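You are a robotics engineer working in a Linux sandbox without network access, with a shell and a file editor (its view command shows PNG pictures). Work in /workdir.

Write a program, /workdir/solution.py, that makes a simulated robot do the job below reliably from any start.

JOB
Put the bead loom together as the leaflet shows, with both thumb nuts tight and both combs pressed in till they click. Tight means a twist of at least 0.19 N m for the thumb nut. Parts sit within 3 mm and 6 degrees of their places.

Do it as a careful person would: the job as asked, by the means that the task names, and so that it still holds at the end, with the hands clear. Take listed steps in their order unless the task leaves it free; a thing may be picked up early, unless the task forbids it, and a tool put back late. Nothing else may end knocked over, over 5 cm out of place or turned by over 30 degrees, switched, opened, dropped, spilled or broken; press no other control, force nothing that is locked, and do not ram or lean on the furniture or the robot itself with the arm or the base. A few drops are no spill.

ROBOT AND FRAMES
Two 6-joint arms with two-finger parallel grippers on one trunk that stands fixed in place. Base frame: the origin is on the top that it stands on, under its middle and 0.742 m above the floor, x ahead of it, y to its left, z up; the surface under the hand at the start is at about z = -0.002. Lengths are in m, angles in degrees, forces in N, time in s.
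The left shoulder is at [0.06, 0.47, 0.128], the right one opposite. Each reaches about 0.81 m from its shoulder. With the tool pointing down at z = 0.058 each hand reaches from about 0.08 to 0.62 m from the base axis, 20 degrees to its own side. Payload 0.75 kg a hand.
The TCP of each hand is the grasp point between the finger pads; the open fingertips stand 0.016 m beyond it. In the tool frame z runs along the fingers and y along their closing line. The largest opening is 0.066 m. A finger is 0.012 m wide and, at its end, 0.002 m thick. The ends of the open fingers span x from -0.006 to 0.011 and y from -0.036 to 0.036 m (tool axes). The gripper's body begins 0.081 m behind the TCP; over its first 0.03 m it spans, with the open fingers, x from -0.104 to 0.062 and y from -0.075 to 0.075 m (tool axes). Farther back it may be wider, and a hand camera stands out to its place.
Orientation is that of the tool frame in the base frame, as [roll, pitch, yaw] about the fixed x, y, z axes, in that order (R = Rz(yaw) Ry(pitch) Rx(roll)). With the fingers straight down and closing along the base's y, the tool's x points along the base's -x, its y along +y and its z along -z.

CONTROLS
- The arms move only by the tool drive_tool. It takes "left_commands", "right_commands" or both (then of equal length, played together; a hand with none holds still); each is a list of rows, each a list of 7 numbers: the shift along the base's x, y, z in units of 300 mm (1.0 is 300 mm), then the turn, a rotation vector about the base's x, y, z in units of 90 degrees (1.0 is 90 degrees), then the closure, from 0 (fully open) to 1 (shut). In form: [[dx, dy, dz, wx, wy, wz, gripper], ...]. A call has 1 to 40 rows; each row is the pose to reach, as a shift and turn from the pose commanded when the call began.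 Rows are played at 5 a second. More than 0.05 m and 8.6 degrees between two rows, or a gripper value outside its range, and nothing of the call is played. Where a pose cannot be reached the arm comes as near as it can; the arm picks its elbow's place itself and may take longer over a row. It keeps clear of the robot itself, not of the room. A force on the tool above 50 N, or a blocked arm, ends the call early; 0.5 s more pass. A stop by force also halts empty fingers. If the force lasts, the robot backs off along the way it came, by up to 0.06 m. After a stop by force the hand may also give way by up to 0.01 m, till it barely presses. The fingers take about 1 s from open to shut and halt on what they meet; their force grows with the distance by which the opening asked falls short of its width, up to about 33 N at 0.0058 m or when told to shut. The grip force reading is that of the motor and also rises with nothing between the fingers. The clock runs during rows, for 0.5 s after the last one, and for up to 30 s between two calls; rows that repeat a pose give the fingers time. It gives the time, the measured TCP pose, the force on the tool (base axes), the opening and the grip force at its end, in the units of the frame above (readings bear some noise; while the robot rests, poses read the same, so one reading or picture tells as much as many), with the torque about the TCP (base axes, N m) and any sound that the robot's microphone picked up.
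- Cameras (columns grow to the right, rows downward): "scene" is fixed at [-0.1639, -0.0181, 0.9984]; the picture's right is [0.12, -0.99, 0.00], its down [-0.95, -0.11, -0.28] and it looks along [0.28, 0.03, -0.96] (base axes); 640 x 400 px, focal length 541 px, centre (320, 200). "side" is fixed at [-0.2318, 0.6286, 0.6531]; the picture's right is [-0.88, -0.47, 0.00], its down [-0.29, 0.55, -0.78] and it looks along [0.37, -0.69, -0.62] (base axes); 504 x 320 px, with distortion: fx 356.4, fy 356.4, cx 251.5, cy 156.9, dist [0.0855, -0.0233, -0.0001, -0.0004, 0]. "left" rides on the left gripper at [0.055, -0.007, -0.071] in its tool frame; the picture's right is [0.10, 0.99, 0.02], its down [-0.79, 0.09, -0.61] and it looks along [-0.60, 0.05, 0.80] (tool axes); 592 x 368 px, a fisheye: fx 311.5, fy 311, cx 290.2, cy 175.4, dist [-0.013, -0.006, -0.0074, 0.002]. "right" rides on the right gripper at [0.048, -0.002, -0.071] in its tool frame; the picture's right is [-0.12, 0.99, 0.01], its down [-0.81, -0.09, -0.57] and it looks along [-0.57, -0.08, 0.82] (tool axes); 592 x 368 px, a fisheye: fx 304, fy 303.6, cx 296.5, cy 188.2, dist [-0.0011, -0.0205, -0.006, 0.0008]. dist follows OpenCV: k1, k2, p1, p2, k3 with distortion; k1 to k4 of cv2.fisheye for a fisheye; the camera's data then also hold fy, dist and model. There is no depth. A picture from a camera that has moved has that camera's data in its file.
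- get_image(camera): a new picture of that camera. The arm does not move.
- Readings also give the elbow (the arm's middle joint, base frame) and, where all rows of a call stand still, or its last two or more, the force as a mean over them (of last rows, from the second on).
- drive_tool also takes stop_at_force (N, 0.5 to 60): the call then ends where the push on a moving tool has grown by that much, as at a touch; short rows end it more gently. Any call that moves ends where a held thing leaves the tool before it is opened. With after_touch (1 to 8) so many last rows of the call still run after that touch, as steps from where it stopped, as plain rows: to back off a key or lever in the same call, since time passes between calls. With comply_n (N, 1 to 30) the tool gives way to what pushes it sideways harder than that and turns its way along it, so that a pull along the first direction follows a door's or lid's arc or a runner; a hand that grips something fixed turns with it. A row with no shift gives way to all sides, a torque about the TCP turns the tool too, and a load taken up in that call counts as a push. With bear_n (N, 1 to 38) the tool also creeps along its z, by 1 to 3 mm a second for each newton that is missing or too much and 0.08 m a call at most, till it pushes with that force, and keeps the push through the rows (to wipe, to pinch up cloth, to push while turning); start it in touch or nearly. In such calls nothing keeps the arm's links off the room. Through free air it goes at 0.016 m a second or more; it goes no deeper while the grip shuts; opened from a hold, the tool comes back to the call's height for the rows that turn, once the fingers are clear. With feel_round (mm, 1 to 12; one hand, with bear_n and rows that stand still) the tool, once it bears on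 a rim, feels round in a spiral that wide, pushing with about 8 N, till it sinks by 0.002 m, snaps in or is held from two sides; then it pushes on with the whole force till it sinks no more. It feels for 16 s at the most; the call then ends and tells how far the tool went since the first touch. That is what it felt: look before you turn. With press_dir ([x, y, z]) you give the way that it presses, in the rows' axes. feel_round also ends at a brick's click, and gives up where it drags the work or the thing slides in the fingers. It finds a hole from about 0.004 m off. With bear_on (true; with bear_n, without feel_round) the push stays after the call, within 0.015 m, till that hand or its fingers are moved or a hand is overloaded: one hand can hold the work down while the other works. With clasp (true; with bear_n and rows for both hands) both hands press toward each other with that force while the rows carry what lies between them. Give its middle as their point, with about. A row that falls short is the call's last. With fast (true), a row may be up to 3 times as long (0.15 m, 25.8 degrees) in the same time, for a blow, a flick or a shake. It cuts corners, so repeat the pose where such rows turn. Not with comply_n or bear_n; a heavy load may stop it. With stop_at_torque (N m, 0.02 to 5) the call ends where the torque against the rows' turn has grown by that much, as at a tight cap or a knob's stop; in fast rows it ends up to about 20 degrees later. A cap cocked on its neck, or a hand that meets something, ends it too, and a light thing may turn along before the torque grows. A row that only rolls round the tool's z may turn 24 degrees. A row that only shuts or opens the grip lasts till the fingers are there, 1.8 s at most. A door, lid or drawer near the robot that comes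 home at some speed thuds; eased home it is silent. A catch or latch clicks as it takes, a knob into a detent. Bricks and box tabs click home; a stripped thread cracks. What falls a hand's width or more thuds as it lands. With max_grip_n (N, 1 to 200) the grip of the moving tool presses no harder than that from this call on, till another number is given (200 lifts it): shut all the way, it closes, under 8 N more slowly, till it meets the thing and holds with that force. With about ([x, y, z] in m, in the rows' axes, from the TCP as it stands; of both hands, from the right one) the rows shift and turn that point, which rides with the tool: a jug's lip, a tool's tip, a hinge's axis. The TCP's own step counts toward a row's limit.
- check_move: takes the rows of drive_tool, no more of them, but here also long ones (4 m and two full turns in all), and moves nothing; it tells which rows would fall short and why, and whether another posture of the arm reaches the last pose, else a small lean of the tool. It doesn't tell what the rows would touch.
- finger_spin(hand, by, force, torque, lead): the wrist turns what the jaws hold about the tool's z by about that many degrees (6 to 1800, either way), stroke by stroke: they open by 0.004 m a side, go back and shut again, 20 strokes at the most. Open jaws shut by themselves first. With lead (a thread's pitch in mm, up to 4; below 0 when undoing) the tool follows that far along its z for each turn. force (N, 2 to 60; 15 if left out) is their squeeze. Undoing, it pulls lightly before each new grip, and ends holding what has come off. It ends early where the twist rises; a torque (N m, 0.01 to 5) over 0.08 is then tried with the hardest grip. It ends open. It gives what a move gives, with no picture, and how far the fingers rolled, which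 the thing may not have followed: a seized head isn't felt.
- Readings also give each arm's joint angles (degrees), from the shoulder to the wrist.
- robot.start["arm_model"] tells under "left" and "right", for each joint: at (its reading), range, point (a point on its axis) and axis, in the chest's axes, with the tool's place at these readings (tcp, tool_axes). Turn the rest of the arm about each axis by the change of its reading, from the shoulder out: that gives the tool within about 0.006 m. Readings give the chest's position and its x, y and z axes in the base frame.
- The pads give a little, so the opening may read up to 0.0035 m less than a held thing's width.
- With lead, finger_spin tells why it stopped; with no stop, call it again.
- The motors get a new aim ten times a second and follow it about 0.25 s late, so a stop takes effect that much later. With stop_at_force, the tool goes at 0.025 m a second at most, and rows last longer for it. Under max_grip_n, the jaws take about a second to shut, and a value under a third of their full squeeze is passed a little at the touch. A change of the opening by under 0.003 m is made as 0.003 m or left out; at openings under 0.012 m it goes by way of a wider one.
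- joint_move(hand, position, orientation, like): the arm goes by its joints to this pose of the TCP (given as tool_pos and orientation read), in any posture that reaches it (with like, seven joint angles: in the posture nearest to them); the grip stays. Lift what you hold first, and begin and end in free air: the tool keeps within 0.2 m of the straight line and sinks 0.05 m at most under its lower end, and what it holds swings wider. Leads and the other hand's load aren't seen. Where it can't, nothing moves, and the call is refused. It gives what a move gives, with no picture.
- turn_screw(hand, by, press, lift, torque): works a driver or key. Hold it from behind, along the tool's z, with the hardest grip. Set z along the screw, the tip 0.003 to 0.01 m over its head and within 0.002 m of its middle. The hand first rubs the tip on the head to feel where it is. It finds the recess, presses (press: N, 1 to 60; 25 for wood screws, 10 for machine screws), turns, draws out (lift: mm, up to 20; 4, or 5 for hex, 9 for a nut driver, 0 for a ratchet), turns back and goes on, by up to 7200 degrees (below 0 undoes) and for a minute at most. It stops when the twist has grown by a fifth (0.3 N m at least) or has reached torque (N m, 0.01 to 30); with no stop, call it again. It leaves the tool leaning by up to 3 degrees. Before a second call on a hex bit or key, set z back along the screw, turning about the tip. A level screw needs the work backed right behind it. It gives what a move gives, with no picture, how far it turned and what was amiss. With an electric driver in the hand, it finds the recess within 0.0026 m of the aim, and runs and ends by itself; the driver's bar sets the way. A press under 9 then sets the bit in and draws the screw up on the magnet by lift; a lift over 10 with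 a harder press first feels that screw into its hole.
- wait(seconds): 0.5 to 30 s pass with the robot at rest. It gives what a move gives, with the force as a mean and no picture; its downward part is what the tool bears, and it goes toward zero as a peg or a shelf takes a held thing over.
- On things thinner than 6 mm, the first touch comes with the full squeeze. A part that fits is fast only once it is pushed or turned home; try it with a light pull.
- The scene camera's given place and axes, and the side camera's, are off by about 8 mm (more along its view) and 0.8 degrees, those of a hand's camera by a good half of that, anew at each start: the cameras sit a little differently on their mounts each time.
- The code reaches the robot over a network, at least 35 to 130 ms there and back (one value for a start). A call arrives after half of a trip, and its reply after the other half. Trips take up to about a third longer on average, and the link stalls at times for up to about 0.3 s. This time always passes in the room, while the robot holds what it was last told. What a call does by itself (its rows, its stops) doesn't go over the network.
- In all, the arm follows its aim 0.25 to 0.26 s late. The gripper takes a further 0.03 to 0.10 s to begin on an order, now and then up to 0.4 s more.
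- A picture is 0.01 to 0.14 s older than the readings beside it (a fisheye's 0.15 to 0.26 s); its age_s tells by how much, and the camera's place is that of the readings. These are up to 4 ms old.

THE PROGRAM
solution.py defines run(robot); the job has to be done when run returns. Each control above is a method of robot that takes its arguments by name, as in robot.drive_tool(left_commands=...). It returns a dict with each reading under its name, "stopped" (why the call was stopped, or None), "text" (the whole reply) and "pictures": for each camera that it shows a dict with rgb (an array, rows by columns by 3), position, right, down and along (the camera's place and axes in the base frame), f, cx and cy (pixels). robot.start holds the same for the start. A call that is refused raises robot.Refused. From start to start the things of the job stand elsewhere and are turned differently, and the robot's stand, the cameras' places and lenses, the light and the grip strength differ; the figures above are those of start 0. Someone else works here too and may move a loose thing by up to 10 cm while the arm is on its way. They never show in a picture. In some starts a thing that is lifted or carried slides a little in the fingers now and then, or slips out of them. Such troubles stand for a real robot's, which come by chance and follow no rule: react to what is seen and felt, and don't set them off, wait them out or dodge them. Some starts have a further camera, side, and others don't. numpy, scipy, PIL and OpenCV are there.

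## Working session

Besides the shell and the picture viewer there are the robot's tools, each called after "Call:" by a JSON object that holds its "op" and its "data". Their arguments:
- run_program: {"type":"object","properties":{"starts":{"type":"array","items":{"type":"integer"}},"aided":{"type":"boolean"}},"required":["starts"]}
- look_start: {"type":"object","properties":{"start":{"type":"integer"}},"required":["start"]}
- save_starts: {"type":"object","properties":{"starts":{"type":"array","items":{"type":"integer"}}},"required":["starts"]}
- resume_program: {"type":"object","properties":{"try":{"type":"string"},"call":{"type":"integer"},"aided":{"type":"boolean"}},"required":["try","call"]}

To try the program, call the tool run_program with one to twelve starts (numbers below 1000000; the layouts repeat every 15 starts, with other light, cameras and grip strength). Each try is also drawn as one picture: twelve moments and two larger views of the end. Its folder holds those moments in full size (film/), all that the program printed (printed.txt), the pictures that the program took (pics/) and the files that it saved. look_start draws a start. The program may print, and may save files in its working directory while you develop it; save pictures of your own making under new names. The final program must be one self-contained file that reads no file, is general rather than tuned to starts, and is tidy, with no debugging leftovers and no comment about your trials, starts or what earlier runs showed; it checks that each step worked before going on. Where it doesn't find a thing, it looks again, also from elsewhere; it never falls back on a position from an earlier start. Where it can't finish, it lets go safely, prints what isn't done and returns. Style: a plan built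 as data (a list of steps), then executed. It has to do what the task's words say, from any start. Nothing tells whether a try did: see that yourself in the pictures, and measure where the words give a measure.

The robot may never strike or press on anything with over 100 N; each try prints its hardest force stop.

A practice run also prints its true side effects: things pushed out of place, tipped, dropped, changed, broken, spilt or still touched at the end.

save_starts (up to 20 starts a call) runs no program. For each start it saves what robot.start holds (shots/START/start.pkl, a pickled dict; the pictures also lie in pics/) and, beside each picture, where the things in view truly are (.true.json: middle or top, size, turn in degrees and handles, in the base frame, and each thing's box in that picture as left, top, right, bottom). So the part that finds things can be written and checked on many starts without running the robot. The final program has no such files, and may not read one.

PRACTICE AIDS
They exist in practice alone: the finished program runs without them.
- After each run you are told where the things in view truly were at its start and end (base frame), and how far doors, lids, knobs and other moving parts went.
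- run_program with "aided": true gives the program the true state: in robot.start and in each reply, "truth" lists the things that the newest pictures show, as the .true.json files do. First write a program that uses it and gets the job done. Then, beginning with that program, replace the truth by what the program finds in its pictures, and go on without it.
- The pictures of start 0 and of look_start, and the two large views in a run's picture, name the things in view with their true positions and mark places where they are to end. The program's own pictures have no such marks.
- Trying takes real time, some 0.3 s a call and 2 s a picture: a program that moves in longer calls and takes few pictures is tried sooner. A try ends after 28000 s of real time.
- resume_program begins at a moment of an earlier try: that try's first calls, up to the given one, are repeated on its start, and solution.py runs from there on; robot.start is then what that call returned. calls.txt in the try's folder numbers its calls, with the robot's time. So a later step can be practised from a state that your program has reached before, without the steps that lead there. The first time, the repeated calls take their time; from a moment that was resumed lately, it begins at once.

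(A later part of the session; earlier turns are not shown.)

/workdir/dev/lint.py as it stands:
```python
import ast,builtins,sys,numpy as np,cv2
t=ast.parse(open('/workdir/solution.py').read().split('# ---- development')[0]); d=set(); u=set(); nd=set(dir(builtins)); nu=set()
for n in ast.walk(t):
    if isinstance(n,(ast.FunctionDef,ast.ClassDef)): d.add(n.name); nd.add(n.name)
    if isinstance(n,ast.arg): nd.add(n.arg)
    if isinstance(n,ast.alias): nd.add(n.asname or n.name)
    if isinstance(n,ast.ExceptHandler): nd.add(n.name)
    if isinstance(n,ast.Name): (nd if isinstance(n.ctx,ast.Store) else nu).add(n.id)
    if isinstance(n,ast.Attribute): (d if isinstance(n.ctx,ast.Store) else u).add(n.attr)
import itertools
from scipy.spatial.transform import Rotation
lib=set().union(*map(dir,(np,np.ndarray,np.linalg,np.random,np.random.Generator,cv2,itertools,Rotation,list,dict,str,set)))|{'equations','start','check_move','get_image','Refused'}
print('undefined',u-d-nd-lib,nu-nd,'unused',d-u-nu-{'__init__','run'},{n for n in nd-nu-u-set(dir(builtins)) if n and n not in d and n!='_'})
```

```bash
cd /workdir && cat src/e_arm.py src/f_bench.py
```

```text
# ---------------------------------------------------------------- moving

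class Trouble(Exception):
    """A step did not work out."""


class Lag:
    """Learns how far each joint's aim must lie beyond its goal.

    The unknowns: the offset of the commanded pose from the reckoned one (6), the joints' friction (6),
    the sag of shoulder and elbow (2) and what is left over near the present pose (6).
    """

    def __init__(self, chain):
        self.chain, self.belief = chain, Belief()
        self.offset = self.belief.allot(np.zeros(6))
        self.belief.allot(np.r_[0.25 * JOINT_STICK + 0.03, 0.04, 0.05])
        self.belief.mean[6:] = np.r_[JOINT_STICK, JOINT_SAG]
        self.local = self.belief.allot(np.zeros(6))
        self.restart(chain.zero)

    def terms(self, joints, wound):
        T, rates = self.chain.rates(joints)
        ways = inv(rates)
        return np.hstack([ways[:, :3], ways[:, 3:] @ T[:3, :3], np.diag(wound), np.diag(rates[2])[:, 1:3], np.eye(6)])

    def at(self, joints, wound):
        return self.terms(joints, wound) @ self.belief.mean

    def restart(self, joints):
        """The robot has taken the measured pose as its command, less most of the sag."""
        T, rates = self.chain.rates(joints)
        step = -0.7 * rates[:, 1:3] @ (rates[2, 1:3] * JOINT_SAG)
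        self.belief.forget(self.offset, [3, 3, 4, 0.4, 0.4, 0.2])
        self.belief.mean[self.offset] = np.r_[step[:3], step[3:] @ T[:3, :3]]

    def learn(self, aim, joints, wound, gone):
        belief, taut = self.belief, abs(wound) == 1
        belief.forget(self.local, JOINT_WANDER, np.exp(-0.15 - length(gone) / 25))
        terms = self.terms(joints, wound)[taut]
        scatter = terms @ belief.cov @ terms.T + np.diag(0.6 * JOINT_WANDER[taut]) ** 2
        gain, limit = belief.cov @ terms.T @ inv(scatter), 0.5 + 2 * np.sqrt(np.diag(scatter))
        belief.mean += gain @ np.clip((aim - joints)[taut] - terms @ belief.mean, -limit, limit)
        belief.cov -= gain @ terms @ belief.cov


class Arm:
    """One arm, moved in true coordinates with its joints' friction and sag allowed for."""

    def __init__(self, bench, side):
        world, start = bench.world, bench.robot.start
        self.bench, self.side, self.sign = bench, side, SIDES[side]
        self.chain = Chain(start, side)
        self.wrist = Wrist(world, self.chain)
        self.aim = self.chain.zero
        self.lag, self.wound = Lag(self.chain), np.zeros(6)
        self.opening = self.width = FULL_OPENING
        self.push = self.twist = 0
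        self.load = None
        world.cameras[side] = Frame(world)
        mount = inv(self.chain.tool) @ Picture(side, start["pictures"][side]).given
        world.cameras[side].put(self.wrist, mount, [3.5, 3, 5, 0.3, 0.3, 0.35])
        self.fingers = [Frame(world, finger_shape(sign), "finger") for sign in (-1, 1)]
        world.things += self.fingers

    @property
    def pose(self):
        return self.wrist.pose

    def note(self, reply):
        rough = np.array(reply[self.side + "_joint angles"])[self.chain.used]
        self.wrist.read(self.chain.solve(read_pose(reply, self.side), rough))
        self.width = reply[self.side + "_grip_width"] * 1000
        self.push, self.twist = reply[self.side + "_contact_force"][2], reply[self.side + "_moment"][2]
        for sign, finger in zip((-1, 1), self.fingers):
            finger.put(self.wrist, flat(y=sign * self.width / 2), [0, 0.05, 0, 0, 0, 0])

    def outward(self, point):
        """The level direction from the shoulder to a point."""
        return unit((point - self.chain.points[0]) * [1, 1, 0])

    def easy_yaw(self, point):
        x, y, _ = self.outward(point)
        return np.arctan2(y, x) / RAD + 15 * self.sign

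    def elbow_out(self, T):
        """Whether the elbow swings far out to the side, where no camera sees the room."""
        swing, lean = self.wrist.joints_for(T, self.wrist.joints)[:2] * RAD
        return -UPPER_ARM * np.sin(lean) * abs(np.sin(swing)) > ELBOW_ROOM

    def tucked(self, T):
        """T, leant outward as far as it takes to keep the elbow in."""
        step = np.r_[0, 0, 0, 2 * np.cross([0, 0, 1], self.outward(T[:3, 3]))]
        return next((nudged(T, k * step) for k in range(24) if not self.elbow_out(nudged(T, k * step))), T)

    def rows(self, aims):
        """The rows that lead from the present aim through these joint angles."""
        order, closure = self.chain.forward(self.aim)[0], float(np.clip(1 - self.opening / FULL_OPENING, 0, 1))
        steps = [step_between(order, self.chain.forward(aim)[0]) for aim in aims]
        return {self.side + "_commands": [(step / np.repeat([300, 90], 3)).tolist() + [closure] for step in steps]}

    def play(self, aims, **options):
        """Aims the joints at these angles in turn, adding rows where two lie too far apart."""
        queue, stride = [], 3 if options.get("fast") else 1
        for a, b in zip([self.aim] + aims, aims):
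            step = step_between(self.chain.forward(a)[0], self.chain.forward(b)[0]) / stride
            queue += list(np.linspace(a, b, int(max(length(step[:3]) / 44, length(step[3:]) / 7.8)) + 2)[1:])
        while queue:
            turns = 90 * np.array(*self.rows(queue[:40]).values())[:, 3:6]
            fits = (length(np.diff(turns, axis=0)) < 8.4 * stride) & (length(turns[1:]) < 150)
            batch = queue[:1 + np.cumprod(fits).sum()]
            reply = self.bench.call("drive_tool", **self.rows(batch), **options)
            self.aim, queue = batch[-1], queue[len(batch):]
            if reply["stopped"] or "feel_round" in options or "out of reach" in reply["text"]:
                self.aim, self.wound = self.wrist.joints, np.zeros(6)
                self.lag.restart(self.aim)
            if self.load and self.opening == 0 and (self.width < 1.5 or "left the tool" in reply["text"]):
                raise Trouble(f"the {self.load.name} slipped")
            if reply["stopped"] and "feel_round" not in options:
                raise Trouble(reply["stopped"])
        return reply

    def go(self, *goals, pace=30, swing=7, rest=1, free=True, using=WHOLE_ARM, point=PAD, **options):
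        """Moves along straight lines by pace and swing a row; a free move also learns the arm's lag."""
        here, aims = self.pose, []
        start = joints = self.wrist.joints
        kept = ~using * (self.aim - start - self.lag.at(start, self.wound))
        for goal in goals:
            step = step_between(here, goal)
            count = int(max(length(step[:3]) / pace, length(step[3:]) / swing)) + 1
            for i in range(count):
                before, T = joints, nudged(here, step * (i + 1) / count)
                joints = self.wrist.joints_for(T, joints, using, point)
                self.wound = using * np.clip(self.wound + 6 * (joints - before) / JOINT_STICK, -1, 1)
                aims.append(joints + kept + self.lag.at(joints, self.wound))
            here = goal
        self.play(aims + aims[-1:] * rest, **options)
        if free and self.push > 22:
            raise Trouble("the hand met something")
        if free:
            self.bench.log("short", step_between(self.pose, here)[:3])
            self.lag.learn(self.aim, self.wrist.joints, self.wound, joints - start)

    def way_to(self, goal):
        """Poses on the straight line to goal, turning the way round that the wrist allows."""
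        start, end = self.wrist.joints, self.wrist.joints_for(goal, self.wrist.joints)
        end[5] = wrap(end[5])
        count = int(max(length(goal[:3, 3] - self.pose[:3, 3]) / 29, abs(end - start)[3:].max() / 6.5)) + 1
        way = []
        for share in np.linspace(0, 1, count + 1)[:-1]:
            way.append(self.chain.forward(start + share * (end - start) + self.wrist.errors)[0])
            way[-1][:3, 3] = (1 - share) * self.pose[:3, 3] + share * goal[:3, 3]
        return way + [goal]

    def reaches(self, goal):
        if self.elbow_out(raised(goal, 20)):
            return False
        aims = [self.wrist.joints]
        for T in [level(T, 170) for T in self.way_to(goal)[::6]] + [goal @ flat(z=-50), raised(goal, -6)]:
            aims.append(self.wrist.joints_for(self.tucked(T), aims[-1]))
        return "short" not in self.bench.robot.check_move(**self.rows([aim + self.lag.at(aim, np.zeros(6)) for aim in aims[1:]]))["text"]

    def trim(self, goal, within, point=PAD):
        """Lines a point of the tool up with its place in goal; the wrist does it, as it sticks least."""
        for _ in range(5):
            miss, turn = apply(goal, point) - apply(self.pose, point), step_between(self.pose, goal)[5]
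            if length(miss[:2]) < within and abs(turn) < within:
                break
            self.go(goal, using=WRIST, point=point)

    def lower(self, goal, within):
        """Comes down to goal's height, going up again first if it has come too low."""
        for _ in range(3):
            if self.pose[2, 3] < goal[2, 3]:
                self.go(raised(goal, 10), free=False, rest=0)
            self.go(goal, pace=4)
            if abs(self.pose[2, 3] - goal[2, 3]) < within:
                break

    def sink(self, start, depth, exact=0, point=PAD):
        """Steps down from start till the hand bears; over the exact stretch the elbow, which strays most, rests."""
        for gone in np.arange(3, depth + 15, 3):
            before = self.pose[2, 3]
            using = NO_ELBOW if gone < exact else WHOLE_ARM
            self.go(raised(start, -gone), pace=2, free=False, using=using, point=point)
            self.bench.log("sink", start[2, 3] - self.pose[2, 3], (apply(self.pose, point) - apply(start, point))[:2])
            if before - self.pose[2, 3] < 1.2 and self.push > 8 or start[2, 3] - self.pose[2, 3] > depth + 2:
                break

    def press(self, force, point=PAD):
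        """Leans on a point of the tool, with each joint's share such that the force goes straight down."""
        levers = self.chain.rates(self.wrist.joints + self.wrist.errors, point)[1][2]
        self.play(list(np.linspace(self.aim, self.aim - levers * JOINT_GIVE * (force - self.push), 4)[1:]))

    def grip(self, opening, **options):
        self.opening = opening
        self.play([self.aim], **options)


# ---------------------------------------------------------------- finding things

CELL = 2.5
GRID = np.dstack(np.meshgrid(np.arange(-100, 450, CELL), np.arange(-500, 500, CELL), indexing="ij"))


def cells(points):
    """The cells of the table's plan that lie under these points."""
    return np.int32(np.clip((points[..., :2] - GRID[0, 0]) / CELL + 0.5, 0, np.subtract(GRID.shape[:2], 1)))


class Bench:
    """The robot, its cameras and the things in front of it."""

    def __init__(self, robot):
        self.robot, self.world = robot, World()
        self.arms = {side: Arm(self, side) for side in SIDES}
        for arm in self.arms.values():
            arm.note(robot.start)
        self.table = Frame(self.world)
        self.table.put(None, flat(z=-3), [0, 0, 5, 0, 0, 0])
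        self.base = self.add("base", base_shape(), [Rest(180)])
        self.boards = {side: self.add(side + " board", board_shape(sign), [Rest(180)]) for side, sign in SIDES.items()}
        self.parts = {}
        for side, (name, kind) in itertools.product(SIDES, KINDS.items()):
            if name != "spool" or side == "right":
                part = self.parts[side, name] = self.add(f"{side} {name}", kind.shape, kind.rests)
                part.holder = self.base if kind.holder == "base" else self.parts[side, kind.holder]
                part.seat = flat(yaw=180 * (kind.holder == "base" and side == "right")) @ flat(*kind.seat)
                part.home = flat(*np.multiply(kind.home, [1, SIDES[side], 1, 1]))
                part.kind, part.seated, part.fast = kind, False, False
        self.world.cameras["scene"] = Frame(self.world)
        self.leaflet = Frame(self.world, leaflet_shape(), "leaflet")

    def add(self, name, shape, rests):
        thing = Frame(self.world, shape, name, sized=True)
        thing.rests, thing.rest = rests, rests[0]
        self.world.things.append(thing)
        return thing

    def call(self, control, **arguments):
        """Uses a control, takes the readings and listens for a comb snapping in or popping out."""
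        reply = getattr(self.robot, control)(**arguments)
        for side, arm in self.arms.items():
            arm.note(reply)
            for sound in re.findall(r"\b(?:snap|pop)\b", reply["text"].partition("heard:")[2]):
                if side + "_commands" in arguments:
                    self.parts[side, "comb"].fast = sound == "snap"
        return reply

    def picture(self, camera):
        return Picture(camera, self.robot.get_image(camera=camera)["pictures"][camera])

    def family(self, root):
        """A thing and all that rests on it."""
        children = [thing for thing in self.world.things if thing.parent is root and not thing.lost]
        return [root] + [thing for child in children for thing in self.family(child)]

    def room(self, points, ignore=()):
        """How far each point is from the table and the things on it."""
        gaps = [thing.shape.distance(apply(inv(thing.pose), points) / thing.scale) * thing.scale
                for thing in [self.leaflet] + self.family(self.table)[1:] if thing not in ignore]
        return np.min(gaps + [points[:, 2] - self.table.pose[2, 3]], axis=0)

    def relief(self):
        """A plan of the heights of the table and the things on it."""
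        heights = np.full(GRID.shape[:2], self.table.pose[2, 3], np.float32)
        solids = [apply(thing.pose, corners * thing.scale)
                  for thing in self.family(self.table)[1:] for corners in thing.shape.corners]
        for corners in sorted(solids, key=lambda corners: corners[:, 2].max()):
            cv2.fillConvexPoly(heights, cv2.convexHull(cells(corners)[:, ::-1].copy()), corners[:, 2].max())
        return heights

    def patches(self, picture, centre, radius, step):
        """Patches of spots in view near centre over which a thing could lie, between the trunk and the leaflet."""
        back, span = inv(self.world.cameras[picture.camera].pose), np.arange(7 * step, radius + 7 * step, 14 * step)
        for shift in itertools.product(np.r_[-span, span], repeat=2):
            spots = np.c_[centre[:2] + shift + step * (np.argwhere(np.ones((14, 14))) - 6.5), np.zeros(196)]
            spots = spots[(length((spots - centre)[:, :2]) < radius) & picture.shows(picture.project(apply(back, spots)))
                          & (spots[:, 0] > -40) & (abs(spots[:, 1]) < 390) & (apply(inv(self.leaflet.pose), spots)[:, 0] < -5)]
            if len(spots):
                yield spots

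    def odd_colours(self, picture, shape, blur):
        """For each pixel, how far its colour speaks against a shape. Glare and the table are not warm."""
        colours = cv2.GaussianBlur(picture.rgb, (0, 0), blur)
        tint = np.log(colours + 12) @ np.float32([1, 0, -1])
        table = np.c_[GRID[45:150:4, 50:350:4].reshape(-1, 2), np.zeros(27 * 75)]
        table = picture.project(apply(inv(self.world.cameras[picture.camera].pose), table))
        grey = float(np.percentile(picture.sample(tint, table[None, picture.shows(table)]), 30))
        odd = abs(np.clip((tint - grey - 0.2) / 0.15, 0, 1) - shape.warm)
        return 0.3 * odd * np.clip((235 - colours[..., 1]) / 30, 1 - shape.warm, 1)

    def candidates(self, picture, thing, centre, radius):
        """For each rest, the poses near centre in which a lost thing's edges meet the picture's best."""
        camera, shape = self.world.cameras[picture.camera].pose, thing.shape
        eye, back = camera[:3, 3], inv(camera)
        pixel = length(eye - [*centre[:2], 20]) / picture.focal[0]
        slack = float(np.clip(round(shape.radius / pixel / 20), 1.5, 6))
        step = 1.6 * slack * pixel
        odd, patches = self.odd_colours(picture, shape, 2 / pixel), list(self.patches(picture, centre, radius, step))
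        relief, corners = self.relief(), np.vstack(shape.corners)
        for rest in thing.rests:
            lying, found, best = shape.lying(rest.tipped(rest.angle)), [], []
            for spots, yaw in itertools.product(patches, np.arange(0, rest.period, 1.4 * step / shape.radius / RAD)):
                T = flat(yaw=yaw - 0.5 * rest.period + yaw_of(thing.pose)) @ lying
                feet = np.vstack([apply(T, corners) * thing.scale * [0.82, 0.82, 1], np.zeros(3)])
                under = cells(spots[:, None] + feet)
                spots[:, 2] = (relief[under[..., 0], under[..., 1]] - feet[:, 2]).max(1)
                seen_from = apply(inv(T), (eye - spots.mean(0)) / thing.scale)
                points, steps, _ = shape.outline(seen_from)
                weights = np.cumsum(length(np.cross(steps, unit(seen_from - points))))
                some = np.searchsorted(weights, np.linspace(0, weights[-1], 130, endpoint=False))
                some = some[~shape.hides(seen_from, points[some], -0.15)]
                arms, tips = (apply(T, p[some]) * thing.scale for p in (points, points + 0.1 * steps))
                near, far = (picture.project(apply(back, spots.mean(0) + p)) for p in (arms, tips))
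                normals = unit((far - near)[:, ::-1] * [1, -1])
                rarity = (normals @ inv(normals.T @ normals + 2 * np.eye(2)) * normals).sum(1)
                pixels = picture.project(apply(back, (spots[:, None] + arms).reshape(-1, 3))).reshape(len(spots), -1, 2)
                doubts = picture.sample(odd, 0.5 * (pixels + pixels.mean(1, keepdims=True))[:, ::4]).mean(1)
                scores = picture.match(pixels, normals, slack) @ rarity / rarity.sum() - doubts
                T[:3, 3] = T[:3, 3] * thing.scale + spots[scores.argmax()]
                found.append((scores.max(), T, doubts[scores.argmax()]))
            for _, T, doubt in sorted(found, key=lambda entry: -entry[0])[:100]:
                apart = [length(step_between(T, other) * np.repeat([1, 0.3], 3)) > 2 + radius / 8 for other in best]
                if all(apart) and len(best) < 16 / len(thing.rests):
                    best.append(T)
                    yield rest, T, doubt

    def search(self, picture, thing, centre, radius):
        """Fits a lost thing to its candidates; gives merit, middle, rest and state of the filter, the best first."""
        world, before, results = self.world, self.world.save(), []
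        known, back = Sketch(world, picture, world.solids()), inv(world.cameras[picture.camera].pose)
        small = [other for other in world.solids() if other.shape.radius < 50]
        picture.erase(known.pixels, known.normals, [
            picture.project(apply(back @ other.pose, np.vstack(other.shape.corners) * other.scale)) for other in small])
        tumbles = thing is not self.base
        for rest, T, doubt in list(self.candidates(picture, thing, centre, radius)):
            thing.put(self.table, self.table.view(T), np.zeros(6))
            thing.loosen([2, 2, 3, 4, 4, 4] if tumbles else [6, 6, 0, 0, 0, 3], thing.shape.middle)
            thing.lost = False
            merit = world.fit(picture, self.family(thing), least=0.2, enough=0.7)
            sketch = Sketch(world, picture, self.family(thing))
            thing.lost = True
            if merit > 0.2:
                points = apply(thing.pose, thing.points)
                unlikely = (self.room(points) < -5) + 0.5 * tumbles * ~picture.shows(picture.project(apply(back, points)))
                share, met = sketch.support(picture)
                girth = 2 * np.pi * thing.shape.radius * picture.focal[0] / length(apply(back, thing.middle))
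                merit = (merit + share) / 2 + 0.3 * np.log(0.7 * met / girth) - doubt - 0.5 * unlikely.mean()
                results.append((merit, thing.middle, rest, world.save()))
                self.parts_of = getattr(self, "parts_of", {}); self.parts_of[results[-1][0]] = (world.report[0], share, met / girth, doubt, unlikely.mean() / 2)  #DEV
            world.restore(before)
        return sorted(results, key=lambda result: -result[0])

    def wood_map(self, picture):
        """A plan of the table: 1 where the picture shows wood, -1 where table, 0 where neither."""
        points = np.c_[GRID.reshape(-1, 2), np.full(GRID[..., 0].size, self.table.pose[2, 3] + 14)]
        pixels = picture.project(apply(inv(self.world.cameras[picture.camera].pose), points))
        shown = picture.shows(pixels).reshape(GRID.shape[:2])
        colour = np.log(picture.sample(cv2.GaussianBlur(picture.rgb, (0, 0), 1), pixels.reshape(GRID.shape)) + 12)
        light, warmth = colour.mean(2), colour[..., 0] - colour[..., 2]
        middle = shown & (abs(GRID[..., 0] - 150) < 170) & (abs(GRID[..., 1]) < 350)
        bare = middle & (light > np.percentile(light[middle], 60))
        bare &= warmth <= np.median(warmth[bare])
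        wood = np.clip((warmth - np.median(warmth[bare]) - 0.25) / 0.1, -1, 1)
        return np.float32(wood * shown * ((wood > 0) | (light > np.median(light[bare]) - 0.45)))

    @staticmethod
    def slab_on(plan, half, yaws, region):
        """The best place and turn of a wooden slab with these half sides, and how well it fits."""
        span = np.arange(-70, 71) * CELL
        xs, ys = np.meshgrid(span, span, indexing="ij")
        best = (-np.inf, None)
        for yaw in yaws:
            c, s = np.cos(yaw * RAD), np.sin(yaw * RAD)
            out = np.maximum(abs(c * xs + s * ys) - half[0], abs(c * ys - s * xs) - half[1])
            kernel = np.clip(-out / CELL, -1, 1) * np.where(out < -15, 0.5, out < 12)
            scores = np.where(region, cv2.filter2D(plan, -1, kernel / abs(kernel).sum(), borderType=0), -1)
            cell = np.unravel_index(scores.argmax(), scores.shape)
            if scores[cell] > best[0]:
                best = (scores[cell], flat(*GRID[cell], 0, yaw))
        return best

    def survey(self):
        """Finds the boards and the base in the scene camera's picture."""
        world, start = self.world, self.robot.start
        picture = Picture("scene", start["pictures"]["scene"])
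        world.cameras["scene"].put(None, picture.given, [6, 6, 10, 0.5, 0.5, 0.5])
        plan = self.wood_map(picture)
        ahead = abs(GRID[..., 0] - 170) < 130
        found = []
        for size in np.arange(0.88, 1.13, 0.04):
            boards = {side: self.slab_on(plan, size * np.array([120, 75]), range(-30, 31, 3),
                                         ahead & (abs(GRID[..., 1] - 280 * sign) < 110)) for side, sign in SIDES.items()}
            found.append((sum(score for score, _ in boards.values()), size, boards))
        _, size, boards = max(found, key=lambda entry: entry[0])
        world.forget(slice(0, 1), [0.03])
        world.mean[0] = size - 1
        for side, (_, place) in boards.items():
            self.boards[side].put(self.table, place, [15, 15, 0, 0, 0, 3])
            local = apply(inv(place), np.dstack([GRID, 0 * plan]))
            plan[(abs(local[..., 0]) < 124 * size) & (abs(local[..., 1]) < 79 * size)] = -0.5
        score, place = self.slab_on(plan, size * np.array([150, 45]), range(40, 141, 2), ahead & (abs(GRID[..., 1]) < 150))
        self.base.put(self.table, place, [15, 15, 0, 0, 0, 4])
        for (side, _), part in self.parts.items():
            part.put(self.boards[side], part.home, [0.3, 0.3, 0, 0, 0, 0.3])
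        x, y, _ = sum(board.middle for board in self.boards.values()) / 2
        self.leaflet.put(self.table, flat(x + 160, y), [22, 35, 0, 0, 0, 4])
        for root in (*self.boards.values(), self.base):
            world.fit(picture, self.family(root))
        world.fit(picture, [self.leaflet], enough=0.85, count=10)
        for side, arm in self.arms.items():
            world.fit(Picture(side, start["pictures"][side]), arm.fingers)
```

```bash
cd /workdir && cat src/a_geom.py src/b_shape.py src/c_models.py
```

```text
"""Puts the bead loom together: ends, thumb nuts, combs, rollers and spool.

Edge models of the parts are fitted to the pictures. One Kalman filter holds the places of
all things, their common size and the errors of the cameras and arms. Lengths are in mm,
angles in degrees, and poses are 4 x 4 matrices in the base frame.
"""
import itertools
import re
from typing import NamedTuple

import cv2
import numpy as np
from scipy.spatial import ConvexHull
from scipy.spatial.transform import Rotation

SIDES = {"right": -1, "left": 1}
RAD = np.pi / 180
WHOLE_ARM, NO_ELBOW, WRIST = np.array([[1, 1, 1, 1, 1, 1], [0, 1, 0, 1, 1, 1], [0, 0, 0, 1, 1, 1]], bool)


# ---------------------------------------------------------------- geometry

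def pose(shift=(0, 0, 0), turn=(0, 0, 0)):
    """The pose with this position and this rotation vector."""
    T = np.eye(4)
    T[:3, :3] = cv2.Rodrigues(np.asarray(turn, float) * RAD)[0]
    T[:3, 3] = shift
    return T


def flat(x=0, y=0, z=0, yaw=0):
    return pose((x, y, z), (0, 0, yaw))


def inv(T):
    return np.linalg.inv(T)


def apply(T, points):
    return np.asarray(points, float) @ T[:3, :3].T + T[:3, 3]


def nudged(T, step):
    """T shifted by step[:3] and turned about its own origin by step[3:], in the outer axes."""
    out = pose(turn=step[3:]) @ T
    out[:3, 3] = T[:3, 3] + step[:3]
    return out


def raised(T, height):
    return flat(z=height) @ T


def level(T, height):
    return raised(T, height - T[2, 3])


def step_between(A, B):
    """The step for which nudged(A, step) is B."""
    turn = Rotation.from_matrix(B[:3, :3] @ A[:3, :3].T).as_rotvec() / RAD
    return np.r_[B[:3, 3] - A[:3, 3], turn]


def length(v):
    return np.linalg.norm(v, axis=-1)


def unit(v):
    return v / np.maximum(length(v), 1e-9)[..., None]


def wrap(angle, period=360):
    return (angle + period / 2) % period - period / 2


def yaw_of(T):
    return np.arctan2(-T[0, 1], T[1, 1]) / RAD


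def tilt_of(T):
    return np.arccos(np.clip(T[2, 2], -1, 1)) / RAD


def turn_twists(axes, points):
    """Twists (velocity at the origin, spin), one column for each degree about an axis."""
    return RAD * np.hstack([np.cross(points, axes), axes]).T


def free_twists(axes, origin):
    """Twists of the six numbers of a step that is taken at origin, along the columns of axes."""
    return np.hstack([np.vstack([axes, np.zeros((3, 3))]), turn_twists(axes.T, origin)])


def read_pose(reply, side):
    T = pose(np.multiply(reply[side + "_tool_pos"], 1000))
    T[:3, :3] = Rotation.from_euler("xyz", reply[side + "_orientation"], degrees=True).as_matrix()
    return T


class Chain:
    """The kinematics of one arm."""

    def __init__(self, start, side):
        model = start["arm_model"][side]
        chest = pose(np.multiply(start["chest position"], 1000))
        chest[:3, :3] = np.transpose(start["chest axes"])
        self.used = length(model["axis"]) > 0.5
        self.zero = np.array(model["at"])[self.used]
        self.points = apply(chest, np.multiply(model["point"], 1000))[self.used]
        self.axes = unit(np.array(model["axis"])[self.used]) @ chest[:3, :3].T
        self.tool = read_pose(start, side)

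    def forward(self, joints):
        """The tool's pose and the twists of the joints."""
        T, axes, points = np.eye(4), [], []
        for angle, axis, point in zip(joints - self.zero, self.axes, self.points):
            axes.append(T[:3, :3] @ axis)
            points.append(apply(T, point))
            T = T @ pose(point, axis * angle) @ pose(-point)
        return T @ self.tool, turn_twists(np.array(axes), np.array(points))

    def rates(self, joints, point=(0, 0, 0)):
        """The tool's pose, and the step of a point of the tool for a degree of each joint."""
        T, twists = self.forward(joints)
        return T, np.vstack([twists[:3] + np.cross(twists[3:].T, apply(T, point)).T, twists[3:] / RAD])

    def solve(self, target, joints, using=WHOLE_ARM, point=(0, 0, 0)):
        """Joint angles for a pose, near the given ones.

        With fewer joints in use only the yaw and the place of a point are met; the wrist alone leaves its height free.
        """
        joints, wanted = np.array(joints, float), np.array([1, 1, using[1], using[2], using[2], 1])
        for _ in range(40):
            T, rates = self.rates(joints, point)
            rates *= np.outer(wanted, using)
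            miss = step_between(T @ pose(point), target @ pose(point))
            step = np.linalg.solve(rates.T @ rates + 1e-4 * np.eye(6), rates.T @ miss)
            joints += step / max(1, abs(step).max() / 20)
            if abs(step).max() < 1e-3:
                break
        return joints


# ---------------------------------------------------------------- shapes

class Shape:
    """Convex solids, which hide things, and sampled edges, which a camera may see; wood and brass are warm."""

    def __init__(self, spacing=1.5, warm=True):
        self.spacing, self.warm = spacing, warm
        self.solids, self.corners, self.edges, self.rods = [], [], [], []

    def solid(self, corners):
        self.corners.append(np.array(corners, float))
        self.solids.append(np.unique(ConvexHull(corners).equations.round(5), axis=0))

    def path(self, *points):
        for a, b in zip(np.array(points[:-1], float), np.array(points[1:], float)):
            count = max(1, int(length(b - a) / self.spacing))
            along = (np.arange(count)[:, None] + 0.5) / count
            self.edges.append((a + along * (b - a), np.tile((b - a) / count, (count, 1))))

    def frame(self, xs, ys, z):
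        self.path(*[(xs[i], ys[j], z) for i, j in ((0, 0), (1, 0), (1, 1), (0, 1), (0, 0))])

    def box(self, xs, ys, zs, edges=True):
        self.solid(list(itertools.product(xs, ys, zs)))
        if edges:
            for z in zs:
                self.frame(xs, ys, z)
            for x, y in itertools.product(xs, ys):
                self.path((x, y, zs[0]), (x, y, zs[1]))

    @staticmethod
    def circle(count, axis):
        angle = np.arange(count) * 2 * np.pi / count
        return np.roll(np.c_[0 * angle, np.cos(angle), np.sin(angle)], axis, axis=1)

    def ring(self, centre, radius, axis=2):
        count = 16 if radius < 6 else 48
        out = self.circle(count, axis)
        steps = np.cross(np.eye(3)[axis], out) * radius * 2 * np.pi / count
        self.edges += zip(np.split(centre + out * radius, 4), np.split(steps, 4))

    def rod(self, a, b, radius, rims=(True, True)):
        a, b = np.array(a, float), np.array(b, float)
        axis = int(np.argmax(abs(b - a)))
        self.solid(np.vstack([end + radius * self.circle(16, axis) for end in (a, b)]))
        self.rods.append((a, b, radius))
        for end in itertools.compress((a, b), rims):
            self.ring(end, radius, axis)

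    def lying(self, turn):
        """The pose with this turn in which the shape lies on z = 0 with its middle over the origin."""
        corners = apply(turn, np.vstack(self.corners))
        low, high = corners.min(0), corners.max(0)
        return pose([*-(low + high)[:2] / 2, -low[2]]) @ turn

    @property
    def middle(self):
        corners = np.vstack(self.corners)
        return (corners.min(0) + corners.max(0)) / 2

    @property
    def radius(self):
        return length(np.vstack(self.corners) - self.middle).max()

    def outline(self, eye):
        """The edges as seen from eye: points, steps to their neighbours, and edge numbers."""
        edges = list(self.edges)
        for a, b, radius in self.rods:
            axis = unit(b - a)
            out = eye - a - axis * ((eye - a) @ axis)
            near = min(radius / max(length(out), 1e-6), 1)
            flanks = Shape()
            for sign in (-1, 1):
                aside = radius * (near * unit(out) + sign * np.sqrt(1 - near ** 2) * np.cross(axis, unit(out)))
                flanks.path(a + aside, b + aside)
            edges += flanks.edges
        numbers = np.repeat(np.arange(len(edges)), [len(points) for points, _ in edges])
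        return np.vstack([e[0] for e in edges]), np.vstack([e[1] for e in edges]), numbers

    def hides(self, eye, points, margin):
        """Which points lie behind the solids, grown by margin."""
        hidden = np.zeros(len(points), bool)
        for planes in self.solids:
            start = points @ planes[:, :3].T + planes[:, 3] - margin
            rate = (eye - points) @ planes[:, :3].T + 1e-12
            cut = -start / rate
            hidden |= np.where(rate < 0, cut, 0).max(1) < np.where(rate > 0, cut, 1).min(1)
        return hidden

    def distance(self, points):
        """A lower bound of each point's distance from the solids; below zero inside."""
        return np.min([(points @ planes[:, :3].T + planes[:, 3]).max(1) for planes in self.solids], axis=0)


# ---------------------------------------------------------------- the kit, at nominal size

DOWN = pose(turn=(0, 180, 0))
FINGERTIP = 16
PAD, TIP = np.array([4.5, 0, 11]), np.array([4.5, 0, FINGERTIP])
FULL_OPENING = 66
BASE_TOP, BOARD_TOP, FOOT_TOP, POST_TOP, COMB_TOP = 18.7, 11.8, 7.6, 59.9, 22.5
STUD, STUD_TOP, DOWEL, END_MIDDLE, SLOT = 50, 35.8, 120, 91, 6.3


def base_shape():
    shape = Shape(4)
    shape.box((-149.9, 149.9), (-44.85, 44.85), (0, 17.3))
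    shape.rod((0, 0, BASE_TOP), (0, 0, 46.6), 2.4)
    for sign in (-1, 1):
        shape.rod((sign * STUD, 0, BASE_TOP), (sign * STUD, 0, STUD_TOP - 0.6), 3)
        shape.rod((sign * DOWEL, 0, BASE_TOP), (sign * DOWEL, 0, 24.6), 2.85)
    return shape


def board_shape(sign):
    shape = Shape(4)
    shape.box((-119.8, 119.8), (-74.8, 74.8), (0, BOARD_TOP))
    shape.box((-88, -72), (-65 * sign, -5 * sign), (BOARD_TOP, 18))
    for side in (-1, 1):
        shape.box((-12, 12), (42 * sign + 9.3 * side, 42 * sign + 13.3 * side), (BOARD_TOP, 16.7), edges=False)
    return shape


def leaflet_shape():
    """The leaflet on its stand, from the middle of its lower edge."""
    shape = Shape(4)
    shape.solid([(x, y, z) for x, z in ((0, 0), (134, 265), (193, 0)) for y in (-210, 210)])
    shape.path((67, -210, 132), (0, -210, 0), (0, 210, 0), (67, 210, 132))
    return shape


def end_shape():
    shape = Shape()
    front, back, cheek, notch = -0.8, 14.3, 45.4, 31.3
    shape.box((-56, 56), (-21.9, 21.9), (0, FOOT_TOP), edges=False)
    shape.box((front, back), (-28, 28), (0, POST_TOP), edges=False)
    shape.frame((front, back), (-28, 28), POST_TOP)
    shape.frame((SLOT - 3.05, SLOT + 3), (-24.05, 24.05), POST_TOP)
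    shape.frame((-56, front), (-21.9, 21.9), FOOT_TOP)
    shape.ring((STUD - END_MIDDLE, 0, FOOT_TOP), 3.25)
    shape.ring((DOWEL - END_MIDDLE, 0, FOOT_TOP), 3.5)
    shape.path((front, -21.9, 0), (-56, -21.9, 0), (-56, 21.9, 0), (front, 21.9, 0))
    shape.path((back, -22, FOOT_TOP), (56, -22, FOOT_TOP), (56, 22, FOOT_TOP), (back, 22, FOOT_TOP))
    shape.path((56, -28, 0), (56, 28, 0))
    for sign in (-1, 1):
        inner, outer = 22.1 * sign, 28 * sign
        for xs, top in (((back, 39.3), cheek), ((39.3, 48.1), notch), ((48.1, 56), cheek)):
            shape.box(xs, (inner, outer), (0, top), edges=False)
        for y in (inner, outer):
            shape.path((back, y, cheek), (39.3, y, cheek), (39.3, y, notch), (48.1, y, notch),
                       (48.1, y, cheek), (56, y, cheek), (56, y, FOOT_TOP))
        for x in (39.3, 48.1, 56):
            shape.path((x, inner, cheek), (x, outer, cheek))
        shape.path((front, outer, POST_TOP), (front, outer, 0), (56, outer, 0))
        shape.path((back, outer, POST_TOP), (back, outer, cheek))
        shape.path((-56, 21.9 * sign, 0), (-56, 21.9 * sign, FOOT_TOP))
    return shape


def nut_shape():
    shape = Shape()
    shape.rod((0, 0, 0), (0, 0, 5.7), 7.7)
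    shape.rod((0, 0, 5.7), (0, 0, 13), 12.8)
    shape.rod((0, 0, 13), (0, 0, 14.2), 12, rims=(False, True))
    for z in (0, 14.2):
        shape.ring((0, 0, z), 4)
    return shape


def comb_shape():
    shape = Shape(warm=False)
    shape.box((-2.4, 2.4), (-22.8, 22.8), (0, 16.5))
    shape.box((-2.45, 2.45), (-22.5, 22.5), (16.5, COMB_TOP), edges=False)
    shape.frame((-2.45, 2.45), (-22.5, 22.5), COMB_TOP)
    for y in np.linspace(-21.45, 21.45, 40):
        shape.path((-1.5, y, COMB_TOP), (1.5, y, COMB_TOP))
    for x, y in itertools.product((-2.45, 2.45), np.linspace(-21.45, 21.45, 14)):
        shape.path((x, y, 18), (x, y, 21))
    return shape


def roller_shape():
    shape = Shape()
    shape.rod((0, -21.2, 0), (0, 21.2, 0), 9.85)
    for sign in (-1, 1):
        shape.rod((0, 21.2 * sign, 0), (0, 30 * sign, 0), 3.85, rims=(False, True))
    return shape


def spool_shape():
    shape = Shape(warm=False)
    shape.rod((0, 0, 3), (0, 0, 36.9), 12.7)
    for face, inner in ((0, 3), (39.9, 36.9)):
        shape.rod((0, 0, face), (0, 0, inner), 14)
        shape.ring((0, 0, face), 2.85)
    return shape


def finger_shape(sign):
    """One finger in the tool's axes, its gripping face at y = 0."""
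    shape, mirror = Shape(), np.array([1, sign, 1])
    tip = [(0.2, 0, FINGERTIP), (10.2, 0, FINGERTIP), (10.2, 1.35, FINGERTIP), (0.2, 1.35, FINGERTIP)]
    shape.path(*mirror * [(-12.3, 3.44, -18.6), *tip[:3], (15.8, 12, -10.6)])
    shape.solid(mirror * (tip + list(itertools.product((-25, 25), (7, 29.3), [-54]))))
    knuckle = ((6, -36), (30, -36), (42, -48), (42, -70), (6, -70))
    shape.solid(mirror * [(x, y, z) for x in (-5, 24) for y, z in knuckle])
    return shape


def hand_points(opening):
    """Points on the outside of a hand, in the tool's axes."""
    share = np.linspace(0, 1, 15)[:, None, None]
    tip = np.array([(x, y, FINGERTIP) for x in (0, 5, 10.2) for y in (0, 1.5)])
    root = np.array([(x, y, -54) for x in (-25, 0, 25) for y in (7, 29.3)])
    knuckle = [(x, y, z) for x in (-5, 24) for y, z in ((30, -36), (42, -48))]
    finger = np.vstack([*(tip + share * (root - tip)), knuckle]) + [0, opening / 2, 0]
    body = [(x, y, -81) for x in range(-104, 63, 15) for y in range(-75, 76, 15) if abs(x) < 40 or abs(y) < 40]
    camera = itertools.product((40, 55, 70), (-20, 0, 20), [-62])
    return np.vstack([finger, finger * [1, -1, 1], body, list(camera)])


class Rest(NamedTuple):
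    """A way for a thing to lie: tipped about its axis 0 or 1, along which the fingers close."""
    period: float       # the turn about the vertical after which it looks the same
    grip: tuple = ()
    width: float = 0
    axis: int = 0
    angle: float = 0
    righted: float = 0  # the angle at which it is let go after it is taken up

    def tipped(self, angle):
        return pose(turn=np.eye(3)[self.axis] * angle)


class Kind(NamedTuple):
    """A kind of part. Its first rest is the upright one."""
    shape: Shape
    home: tuple     # place and turn on the left parts board
    holder: str
    seat: tuple     # place on the holder, on the loom's left side
    entry: float    # height over the seat at the first touch
    perch: float    # height over the seat at which it is let go
    twins: list     # the turns after which it is the same
    rests: tuple

    def sits(self, off):
        """Whether a part that is off its seat by this step is as far in as it goes by itself."""
        return off[2] < self.perch + 2.5 and length(off[:2]) < 2.5 and length(off[3:]) < 6


def twins(yaws, spins=(0,)):
    return [flat(yaw=yaw) @ pose(turn=(0, spin, 0)) for yaw in yaws for spin in spins]


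ROUND = twins(range(0, 360, 10))
KINDS = {
    "end": Kind(end_shape(), (41, -35, BOARD_TOP, 0), "base", (END_MIDDLE, 0, BASE_TOP), 17.6, 0, twins([0]),
                (Rest(360, (6.7, 0, 45), 15), Rest(360, (6.7, 10, 49), 15, 0, 90, 20),
                 Rest(360, (6.7, -10, 49), 15, 0, -90, -20))),
    "nut": Kind(nut_shape(), (-85, 42, 16, 0), "end", (STUD - END_MIDDLE, 0, FOOT_TOP), 10.4, 5.8, ROUND,
                (Rest(1, (0, 0, 6.5), 25), Rest(360, (0, 0, 9), 25, 0, 49, 10), Rest(360, (0, 0, 9), 25, 0, 90, 15),
                 Rest(1, (0, 0, 8), 25, 0, 180, 102))),
    "comb": Kind(comb_shape(), (-80, -35, BOARD_TOP, 0), "end", (SLOT, 0, POST_TOP - 6.3), 6.3, 0.5, twins([0, 180]),
                 (Rest(180, (0, 0, 16), 5), *(Rest(360, (-4.5, 0, 15), 45, 1, angle) for angle in (68, 90, 112)))),
    "roller": Kind(roller_shape(), (0, 42, 21.8, 90), "end", (43.7, 0, 35.5), 18.5, 0, twins([0, 180], range(-25, 26, 5)),
                   (Rest(180, (0, 0, 1.2), 20), Rest(360, (0, 0, 1.2), 20, 0, 18))),
    "spool": Kind(spool_shape(), (85, 42, BOARD_TOP, 0), "base", (0, 0, BASE_TOP), 31.5, 0, ROUND,
                  (Rest(1, (0, 0, 22), 26), Rest(180, (0, 0, 22), 26, 0, 90, 18))),
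}

JOINT_DRIFT = np.array([0.3, 0.5, 0.6, 0.5, 0.6, 0.4])
JOINT_PLAY = np.array([0.15, 0.1, 0.1, 0.2, 0.2, 0.2])
JOINT_STICK = np.array([0.1, 0.9, 0.42, 0.13, 0.22, 0.12])
JOINT_WANDER = np.array([0.12, 0.25, 0.2, 0.16, 0.22, 0.2])
JOINT_SAG = np.array([0.155, 0.06])
JOINT_GIVE = np.array([0.009, 0.009, 0.009, 0.12, 0.12, 0])
UPPER_ARM, ELBOW_ROOM = 300, 118
```

```bash
cd /workdir && cat build.sh; cat dev/inject.py; cat dev/br.py; cat dev/hook.py; ls runs | tail -30
```

```text
#!/bin/bash
cd /workdir
if [ "$1" = final ]; then cat src/*.py | grep -v -e '#DEV' -e '\.log("' > solution.py
elif [ "$1" = drop ]; then cat src/*.py dev/hook.py dev/inject.py > solution.py
else cat src/*.py dev/hook.py > solution.py; fi
python3 -c "import solution"
python3 dev/lint.py


# ---- development: dropped parts
_rng=np.random.default_rng(); _D={'left':None,'done':set()}; _P={'end':.2,'nut':.35,'comb':.35,'roller':.3,'spool':.5}
PLAN=[s for s in PLAN if s.action!='tighten']; ATTEMPTS=6; ROUNDS=1
_call=Bench.call
def _call2(b,control,**k):
    side='left' if 'left_commands' in k else 'right'; arm=b.arms[side]; rows=k[side+'_commands']
    if arm.load and arm.load.name not in _D['done']:
        _D['done'].add(arm.load.name); _D['left']=int(_rng.integers(4,28)) if _rng.random()<_P[arm.load.name.split()[1]] else None
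    if arm.load and _D['left'] is not None and 'bear_n' not in k:
        if _D['left']<len(rows):
            n=_D['left']+1; _D['left']=None; last=rows[n-1]
            k[side+'_commands']=rows[:n]+[last[:6]+[1-(arm.width+7)/66]]*4+[last]*5
            b.log('INJECT',arm.load.name); r=_call(b,control,**k); r['stopped']='the thing left the tool'; r['text']+=' left the tool'; return r
        _D['left']-=len(rows)
    return _call(b,control,**k)
Bench.call=_call2
_att=Job.attempt
def _att2(j,step):
    if step.part not in('end','spool') and not j.parts[step.side,'end'].seated: return True
    if not _att(j,step): j.log('TROUBLE GAVE UP'); j.safely(j.let_go,j.arms[step.side])
    return True
Job.attempt=_att2
_print=print
def print(*a):
    if a[0]!='Trouble:': _print(*a)
# brief trace: br.py run from to  -> compact
import sys,re,glob
d=sorted(glob.glob(f'/workdir/runs/*{sys.argv[1]}'))[-1]; L=re.sub(r"(, )?['\"]hardest press[^\]]*?['\"](?=[,\]])",'',open(d+'/trace.txt').read()).replace('[]','').split('\n'); opt=sys.argv[4] if len(sys.argv)>4 else ''
a=next(i for i,l in enumerate(L) if re.search(sys.argv[2],l)); b=next((i for i,l in enumerate(L) if i>a and re.search(sys.argv[3],l)),len(L))
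out=[]
def nums(s): return re.sub(r'(-?\d+\.\d*)',lambda m:f'{float(m.group(1)):.1f}',re.sub(r'\s+',' ',s).replace('[ ','[').replace(' ]',']'))
for l in L[a:b]:
    s=l.strip()
    if s.startswith('# '):
        if s.startswith('# short') and 's' not in opt: continue
        if s.startswith('# at') and 'a' not in opt: continue
        out.append(('\n' if re.match('# (STEP|sweep|TROUBLE)',s) else '')+nums(s[2:]))
    elif s.startswith('TRUE'):
        m=re.match(r"TRUE \('(.*?)', \((.*?)\), (.*?), (.*?)\)",s)
        if 'T' in opt or ('B' in opt and 'base' in m.group(1)): out.append(f"<{m.group(1).split()[-1]} {','.join(str(round(float(x)*1e3)) for x in m.group(2).split(','))} {float(m.group(3)):.0f} {m.group(4)}>")
    elif s.startswith('fit'):
        if 'f' in opt: out.append(s)
    elif ' image ' in s: out.append('P'+s.split()[-1])
    elif re.match(r'\d+ check',s): out.append('c')
    elif re.match(r'\d+ ',s):
        m=re.match(r'(\d+) +(\S+)(.*?) t=\S+ p=\[(.*?)\] F=\[(.*?)\] Mz=(\S+) w=(\S+) (.*)',s+' ')
        if not m: out.append(s[:200]); continue
        n,h,o,p,F,Mz,w,rest=m.groups(); rest=re.sub(r'stopped in row (\d+) \(\w+ hand\): ',r'STOP\1 ',rest).strip()[:90]
        if 'v' in opt: out.append(f"\n{n}:{h.split('=')[-1]}{o} ({','.join(f'{float(x)*1e3:.1f}' for x in p.split(','))}) F({','.join(f'{float(x):.0f}' for x in F.split(','))}) M{Mz} w{float(w)*1e3:.1f} {rest}")
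        elif 'torque' in o: out.append(f"{n}:M{Mz} w{float(w)*1e3:.1f} {rest}".strip())
        elif 'bear' in o or rest: out.append(f"{n}:{o.strip()} F{F.split(',')[2]} {rest}".strip())
    else: out.append(s)
print(' | '.join(out))


# ---- development logging
import pickle as _pk, time as _tm, traceback as _tb
np.set_printoptions(suppress=True,linewidth=200,precision=2)
_T=[]; _S=[]; _G={'n':0,'truth':None,'t':0}
def _log(self,*a): _T.append('    # '+' '.join(str(np.round(x,2)) if isinstance(x,(float,np.floating)) else str(x) for x in a))
Job.log=_log
class _Rec:
    def __init__(s,r): s.r=r; s.start=r.start; s.Refused=r.Refused; s.seen={}; s.truth(r.start,True)
    def truth(s,o,quiet=False):
        for t in o.get('truth') or []:
            k=(t['name'],tuple(t['centre']),t['yaw'],t['tilt'])
            if k not in s.seen and not quiet: _T.append(f"      TRUE {k}")
            s.seen[k]=1
    def __getattr__(s,name):
        def f(**k):
            if _G['n']>1500 or _tm.time()-_G.setdefault('t0',_tm.time())>7000: raise RuntimeError('dev limit')
            _G['n']+=1; h=k.get('hand') or ('left' if 'left_commands' in k else 'right')
            a={x:(len(v) if x.endswith('commands') else v) for x,v in k.items()}
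            try: o=getattr(s.r,name)(**k)
            except Exception as e: _T.append(f"{_G['n']} {name} {a} REFUSED {e}"); raise
            if name=='get_image': _T.append(f"{_G['n']} image {k['camera']} pic {len(_S)}"); _S.append(dict(data={x:v for x,v in o['pictures'][k['camera']].items() if x!='rgb'},cam=k['camera'],fits=[]))
            elif name=='check_move': _T.append(f"{_G['n']} check {o['text'][:150]}")
            else:
                extra=[l for l in o['text'].split('\n') if not l.startswith(('time','left_','right_','chest','left joints','right joints','stopped','stops so far','hardest press'))]
                _G['t']=o.get('time',_G['t']); a=' '.join(f"{x.replace('_commands','')}={v}" for x,v in a.items())
                _T.append(f"{_G['n']} {name.replace('drive_tool','')} {a} t={o.get('time')} p={o.get(h+'_tool_pos')} F={o.get(h+'_contact_force')} Mz={o.get(h+'_moment',[0]*3)[2]} w={o.get(h+'_grip_width')} {(o['stopped'] or '').replace('; the commanded pose is now the measured one',' [sync]')} {extra or ''}")
            s.truth(o); return o
        return f
def _frames(w):
    F=list(w.things)+list(w.cameras.values())
    for f in F:
        if f.parent and f.parent not in F: F.append(f.parent)
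    return F
def _state(w,cov):
    return dict(mean=w.mean.copy(),cov=np.linalg.cholesky(w.cov+1e-10*np.eye(len(w.cov)))[np.tril_indices(len(w.cov))].astype(np.float32) if cov else None,
        frames={f.slot.start:(f.parent.slot.start if f.parent else None,f.anchor.copy(),getattr(f,'joints',None)) for f in _frames(w)})
_fit=World.fit
def _fit2(w,picture,things,*a,**k):
    first=bool(_S) and not _S[-1]['fits']; before=_state(w,first); t=_tm.time()
    m=_fit(w,picture,things,*a,**k); r=w.report
    if _S and len(_S[-1]['fits'])<4: _S[-1]['fits'].append(([f.name for f in things],before))
    if _S: _S[-1]['after']=_state(w,False)
    _T.append(f"      fit {r[0]:.2f} chi {r[3]:.0f} s={w.size:.3f} "+' '.join(f"{f.name.replace('right ','R').replace('left ','L')}:{s:.2f}/{n:.0f}" for f,s,n in zip(things,r[1],r[2]) if n>3)+f" ({_tm.time()-t:.1f}s)")
    return m
World.fit=_fit2
_J=[]; _go=Arm.go
def _go2(a,*g,**k):
    q=a.wrist.joints.copy(); r=_go(a,*g,**k); _J.append((_G['n'],a.side,k,q,a.wrist.joints.copy(),a.aim.copy(),a.wound.copy(),None)); return r
Arm.go=_go2
_run=run
def run(robot):
    t=_tm.time()
    try: _run(_Rec(robot))
    except Exception: _T.append(_tb.format_exc()); print(_T[-1][-600:])
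    finally:
        open('trace.txt','w').write('\n'.join(_T)+'\n')
        st={k:v for k,v in robot.start.items() if k!='pictures'}; st['pictures']={c:{x:v for x,v in p.items() if x!='rgb'} for c,p in robot.start['pictures'].items()}
        _pk.dump((st,_S),open('snap.pkl','wb')); _pk.dump(_J,open('joints.pkl','wb')); print('real',round(_tm.time()-t))
013_start19
013_start24
014_start20
014_start21
014_start22
014_start23
014_start25
014_start26
015_start27
015_start28
015_start29
015_start30
015_start31
015_start32
015_start33
015_start34
015_start35
015_start36
015_start37
015_start38
016_start39
016_start40
016_start41
016_start42
016_start43
016_start44
016_start45
016_start46
016_start47
016_start48
```

```bash
cd /workdir && python3 dev/br.py 016_start42 "INJECT right spool" "GAVE UP" T | cut -c1-900 | head -12; echo; python3 dev/br.py 016_start39 "INJECT left nut" "GAVE UP" T | cut -c1-900 | head -5; echo; python3 dev/br.py 016_start47 "INJECT right spool" "GAVE UP" T | cut -c1-900 | head -5
```

```text
INJECT right spool | 365: F -2.4 ['heard: thud'] | <roller 104,-119,57 -112 19> | <spool 261,-66,13 -153 90> | 
TROUBLE the right spool slipped | 
STEP fit right spool | P79 | likely 0.6 [260.6 -65.3 11.8] | P80 | close [(0.8, 90), (0.8, 90), (0.8, 90), (0.7, 90), (0.7, 90)] | P81 | close [(0.8, 90), (0.8, 90), (0.8, 90), (0.8, 90), (0.7, 90)] | FOUND [259.8 -64.5 10.4] -151.7 90.9 | c | chose 77.8 117.5 11.9 0.6 | c | chose 77.8 117.5 11.9 0.6 | P82 | look right spool 0.8 1 | P83 | look right spool 0.8 1 | <spool 262,-65,13 -153 90> | <spool 263,-65,24 -153 89> | <spool 264,-65,32 -153 89> | P84 | look 0.6 1 | look right spool 0.8 1 | in hand [0.8 -0.2 -0.2 0.1 0.5 0.3] | 
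TROUBLE the hand has no room for the right spool | 
STEP fit right spool | <spool 265,-68,66 -153 89> | 
TROUBLE the hand has no room for the right spool | 
STEP fit right spool | <spool 266,-70,100 -153 89> | 
TROUBLE the hand has no room for the right spool | 
STEP fit right spool | <spool 267,-73,133 -153 89> | 
TROUBLE the hand has no room for the right spool | 
STEP fit right spool | <spool 268,-76,170 -154 89> | 
TROUBLE the hand has no room for the right spool

INJECT left nut | <nut 88,217,17 -83 180> | 
TROUBLE the left nut slipped | 
STEP fit left nut | P38 | likely 0.6 [90.9 216.4 14.8] | P39 | close [(0.6, 180), (0.5, 0), (0.4, 49), (0.4, 49), (0.4, 49)] | P40 | close [(0.5, 180), (0.5, 49), (0.4, 49), (0.4, 0), (0.4, 49)] | FOUND [91.1 215.0 11.7] -160.0 178.3 | c | chose 75.4 -80.0 30.6 5.4 | c | chose 75.4 -80.0 30.6 5.4 | P41 | look left nut 0.7 1 | P42 | look left nut 0.7 1 | <nut 89,217,32 -83 180> | <nut 90,216,43 -83 180> | P43 | look 0.7 1 | look left nut 0.7 3 | in hand [-0.1 -0.0 -0.2 -0.1 -0.4 0.1] | 
TROUBLE the hand has no room for the left nut | 
STEP fit left nut | <nut 87,227,75 -83 164> | 

INJECT right spool | <spool 298,-60,14 -172 90> | 
TROUBLE the right spool slipped | 
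STEP fit right spool | P84 | look right spool 0.2 3 | P85 | likely 0.4 [298.3 -56.0 16.1] | P86 | close [(0.8, 90), (0.8, 90), (0.8, 90), (0.2, 90), (0.2, 90)] | P87 | close [(0.8, 90), (0.8, 90), (0.8, 90), (0.7, 90), (0.2, 90)] | FOUND [300.4 -55.1 13.0] 11.2 89.6 | c | chose 141.2 97.7 5.6 7.0 | c | chose 141.2 97.7 5.6 7.0 | P88 | look right spool 0.8 1 | P89 | look right spool 0.8 1 | <spool 297,-60,22 -174 90> | <spool 297,-61,28 -177 91> | P90 | look 0.7 1 | look right spool 0.8 1 | in hand [1.1 -0.0 0.4 0.0 0.3 0.1] | 
TROUBLE the hand has no room for the right spool | 
STEP fit right spool | <spool 298,-62,66 -177 91> | 
```

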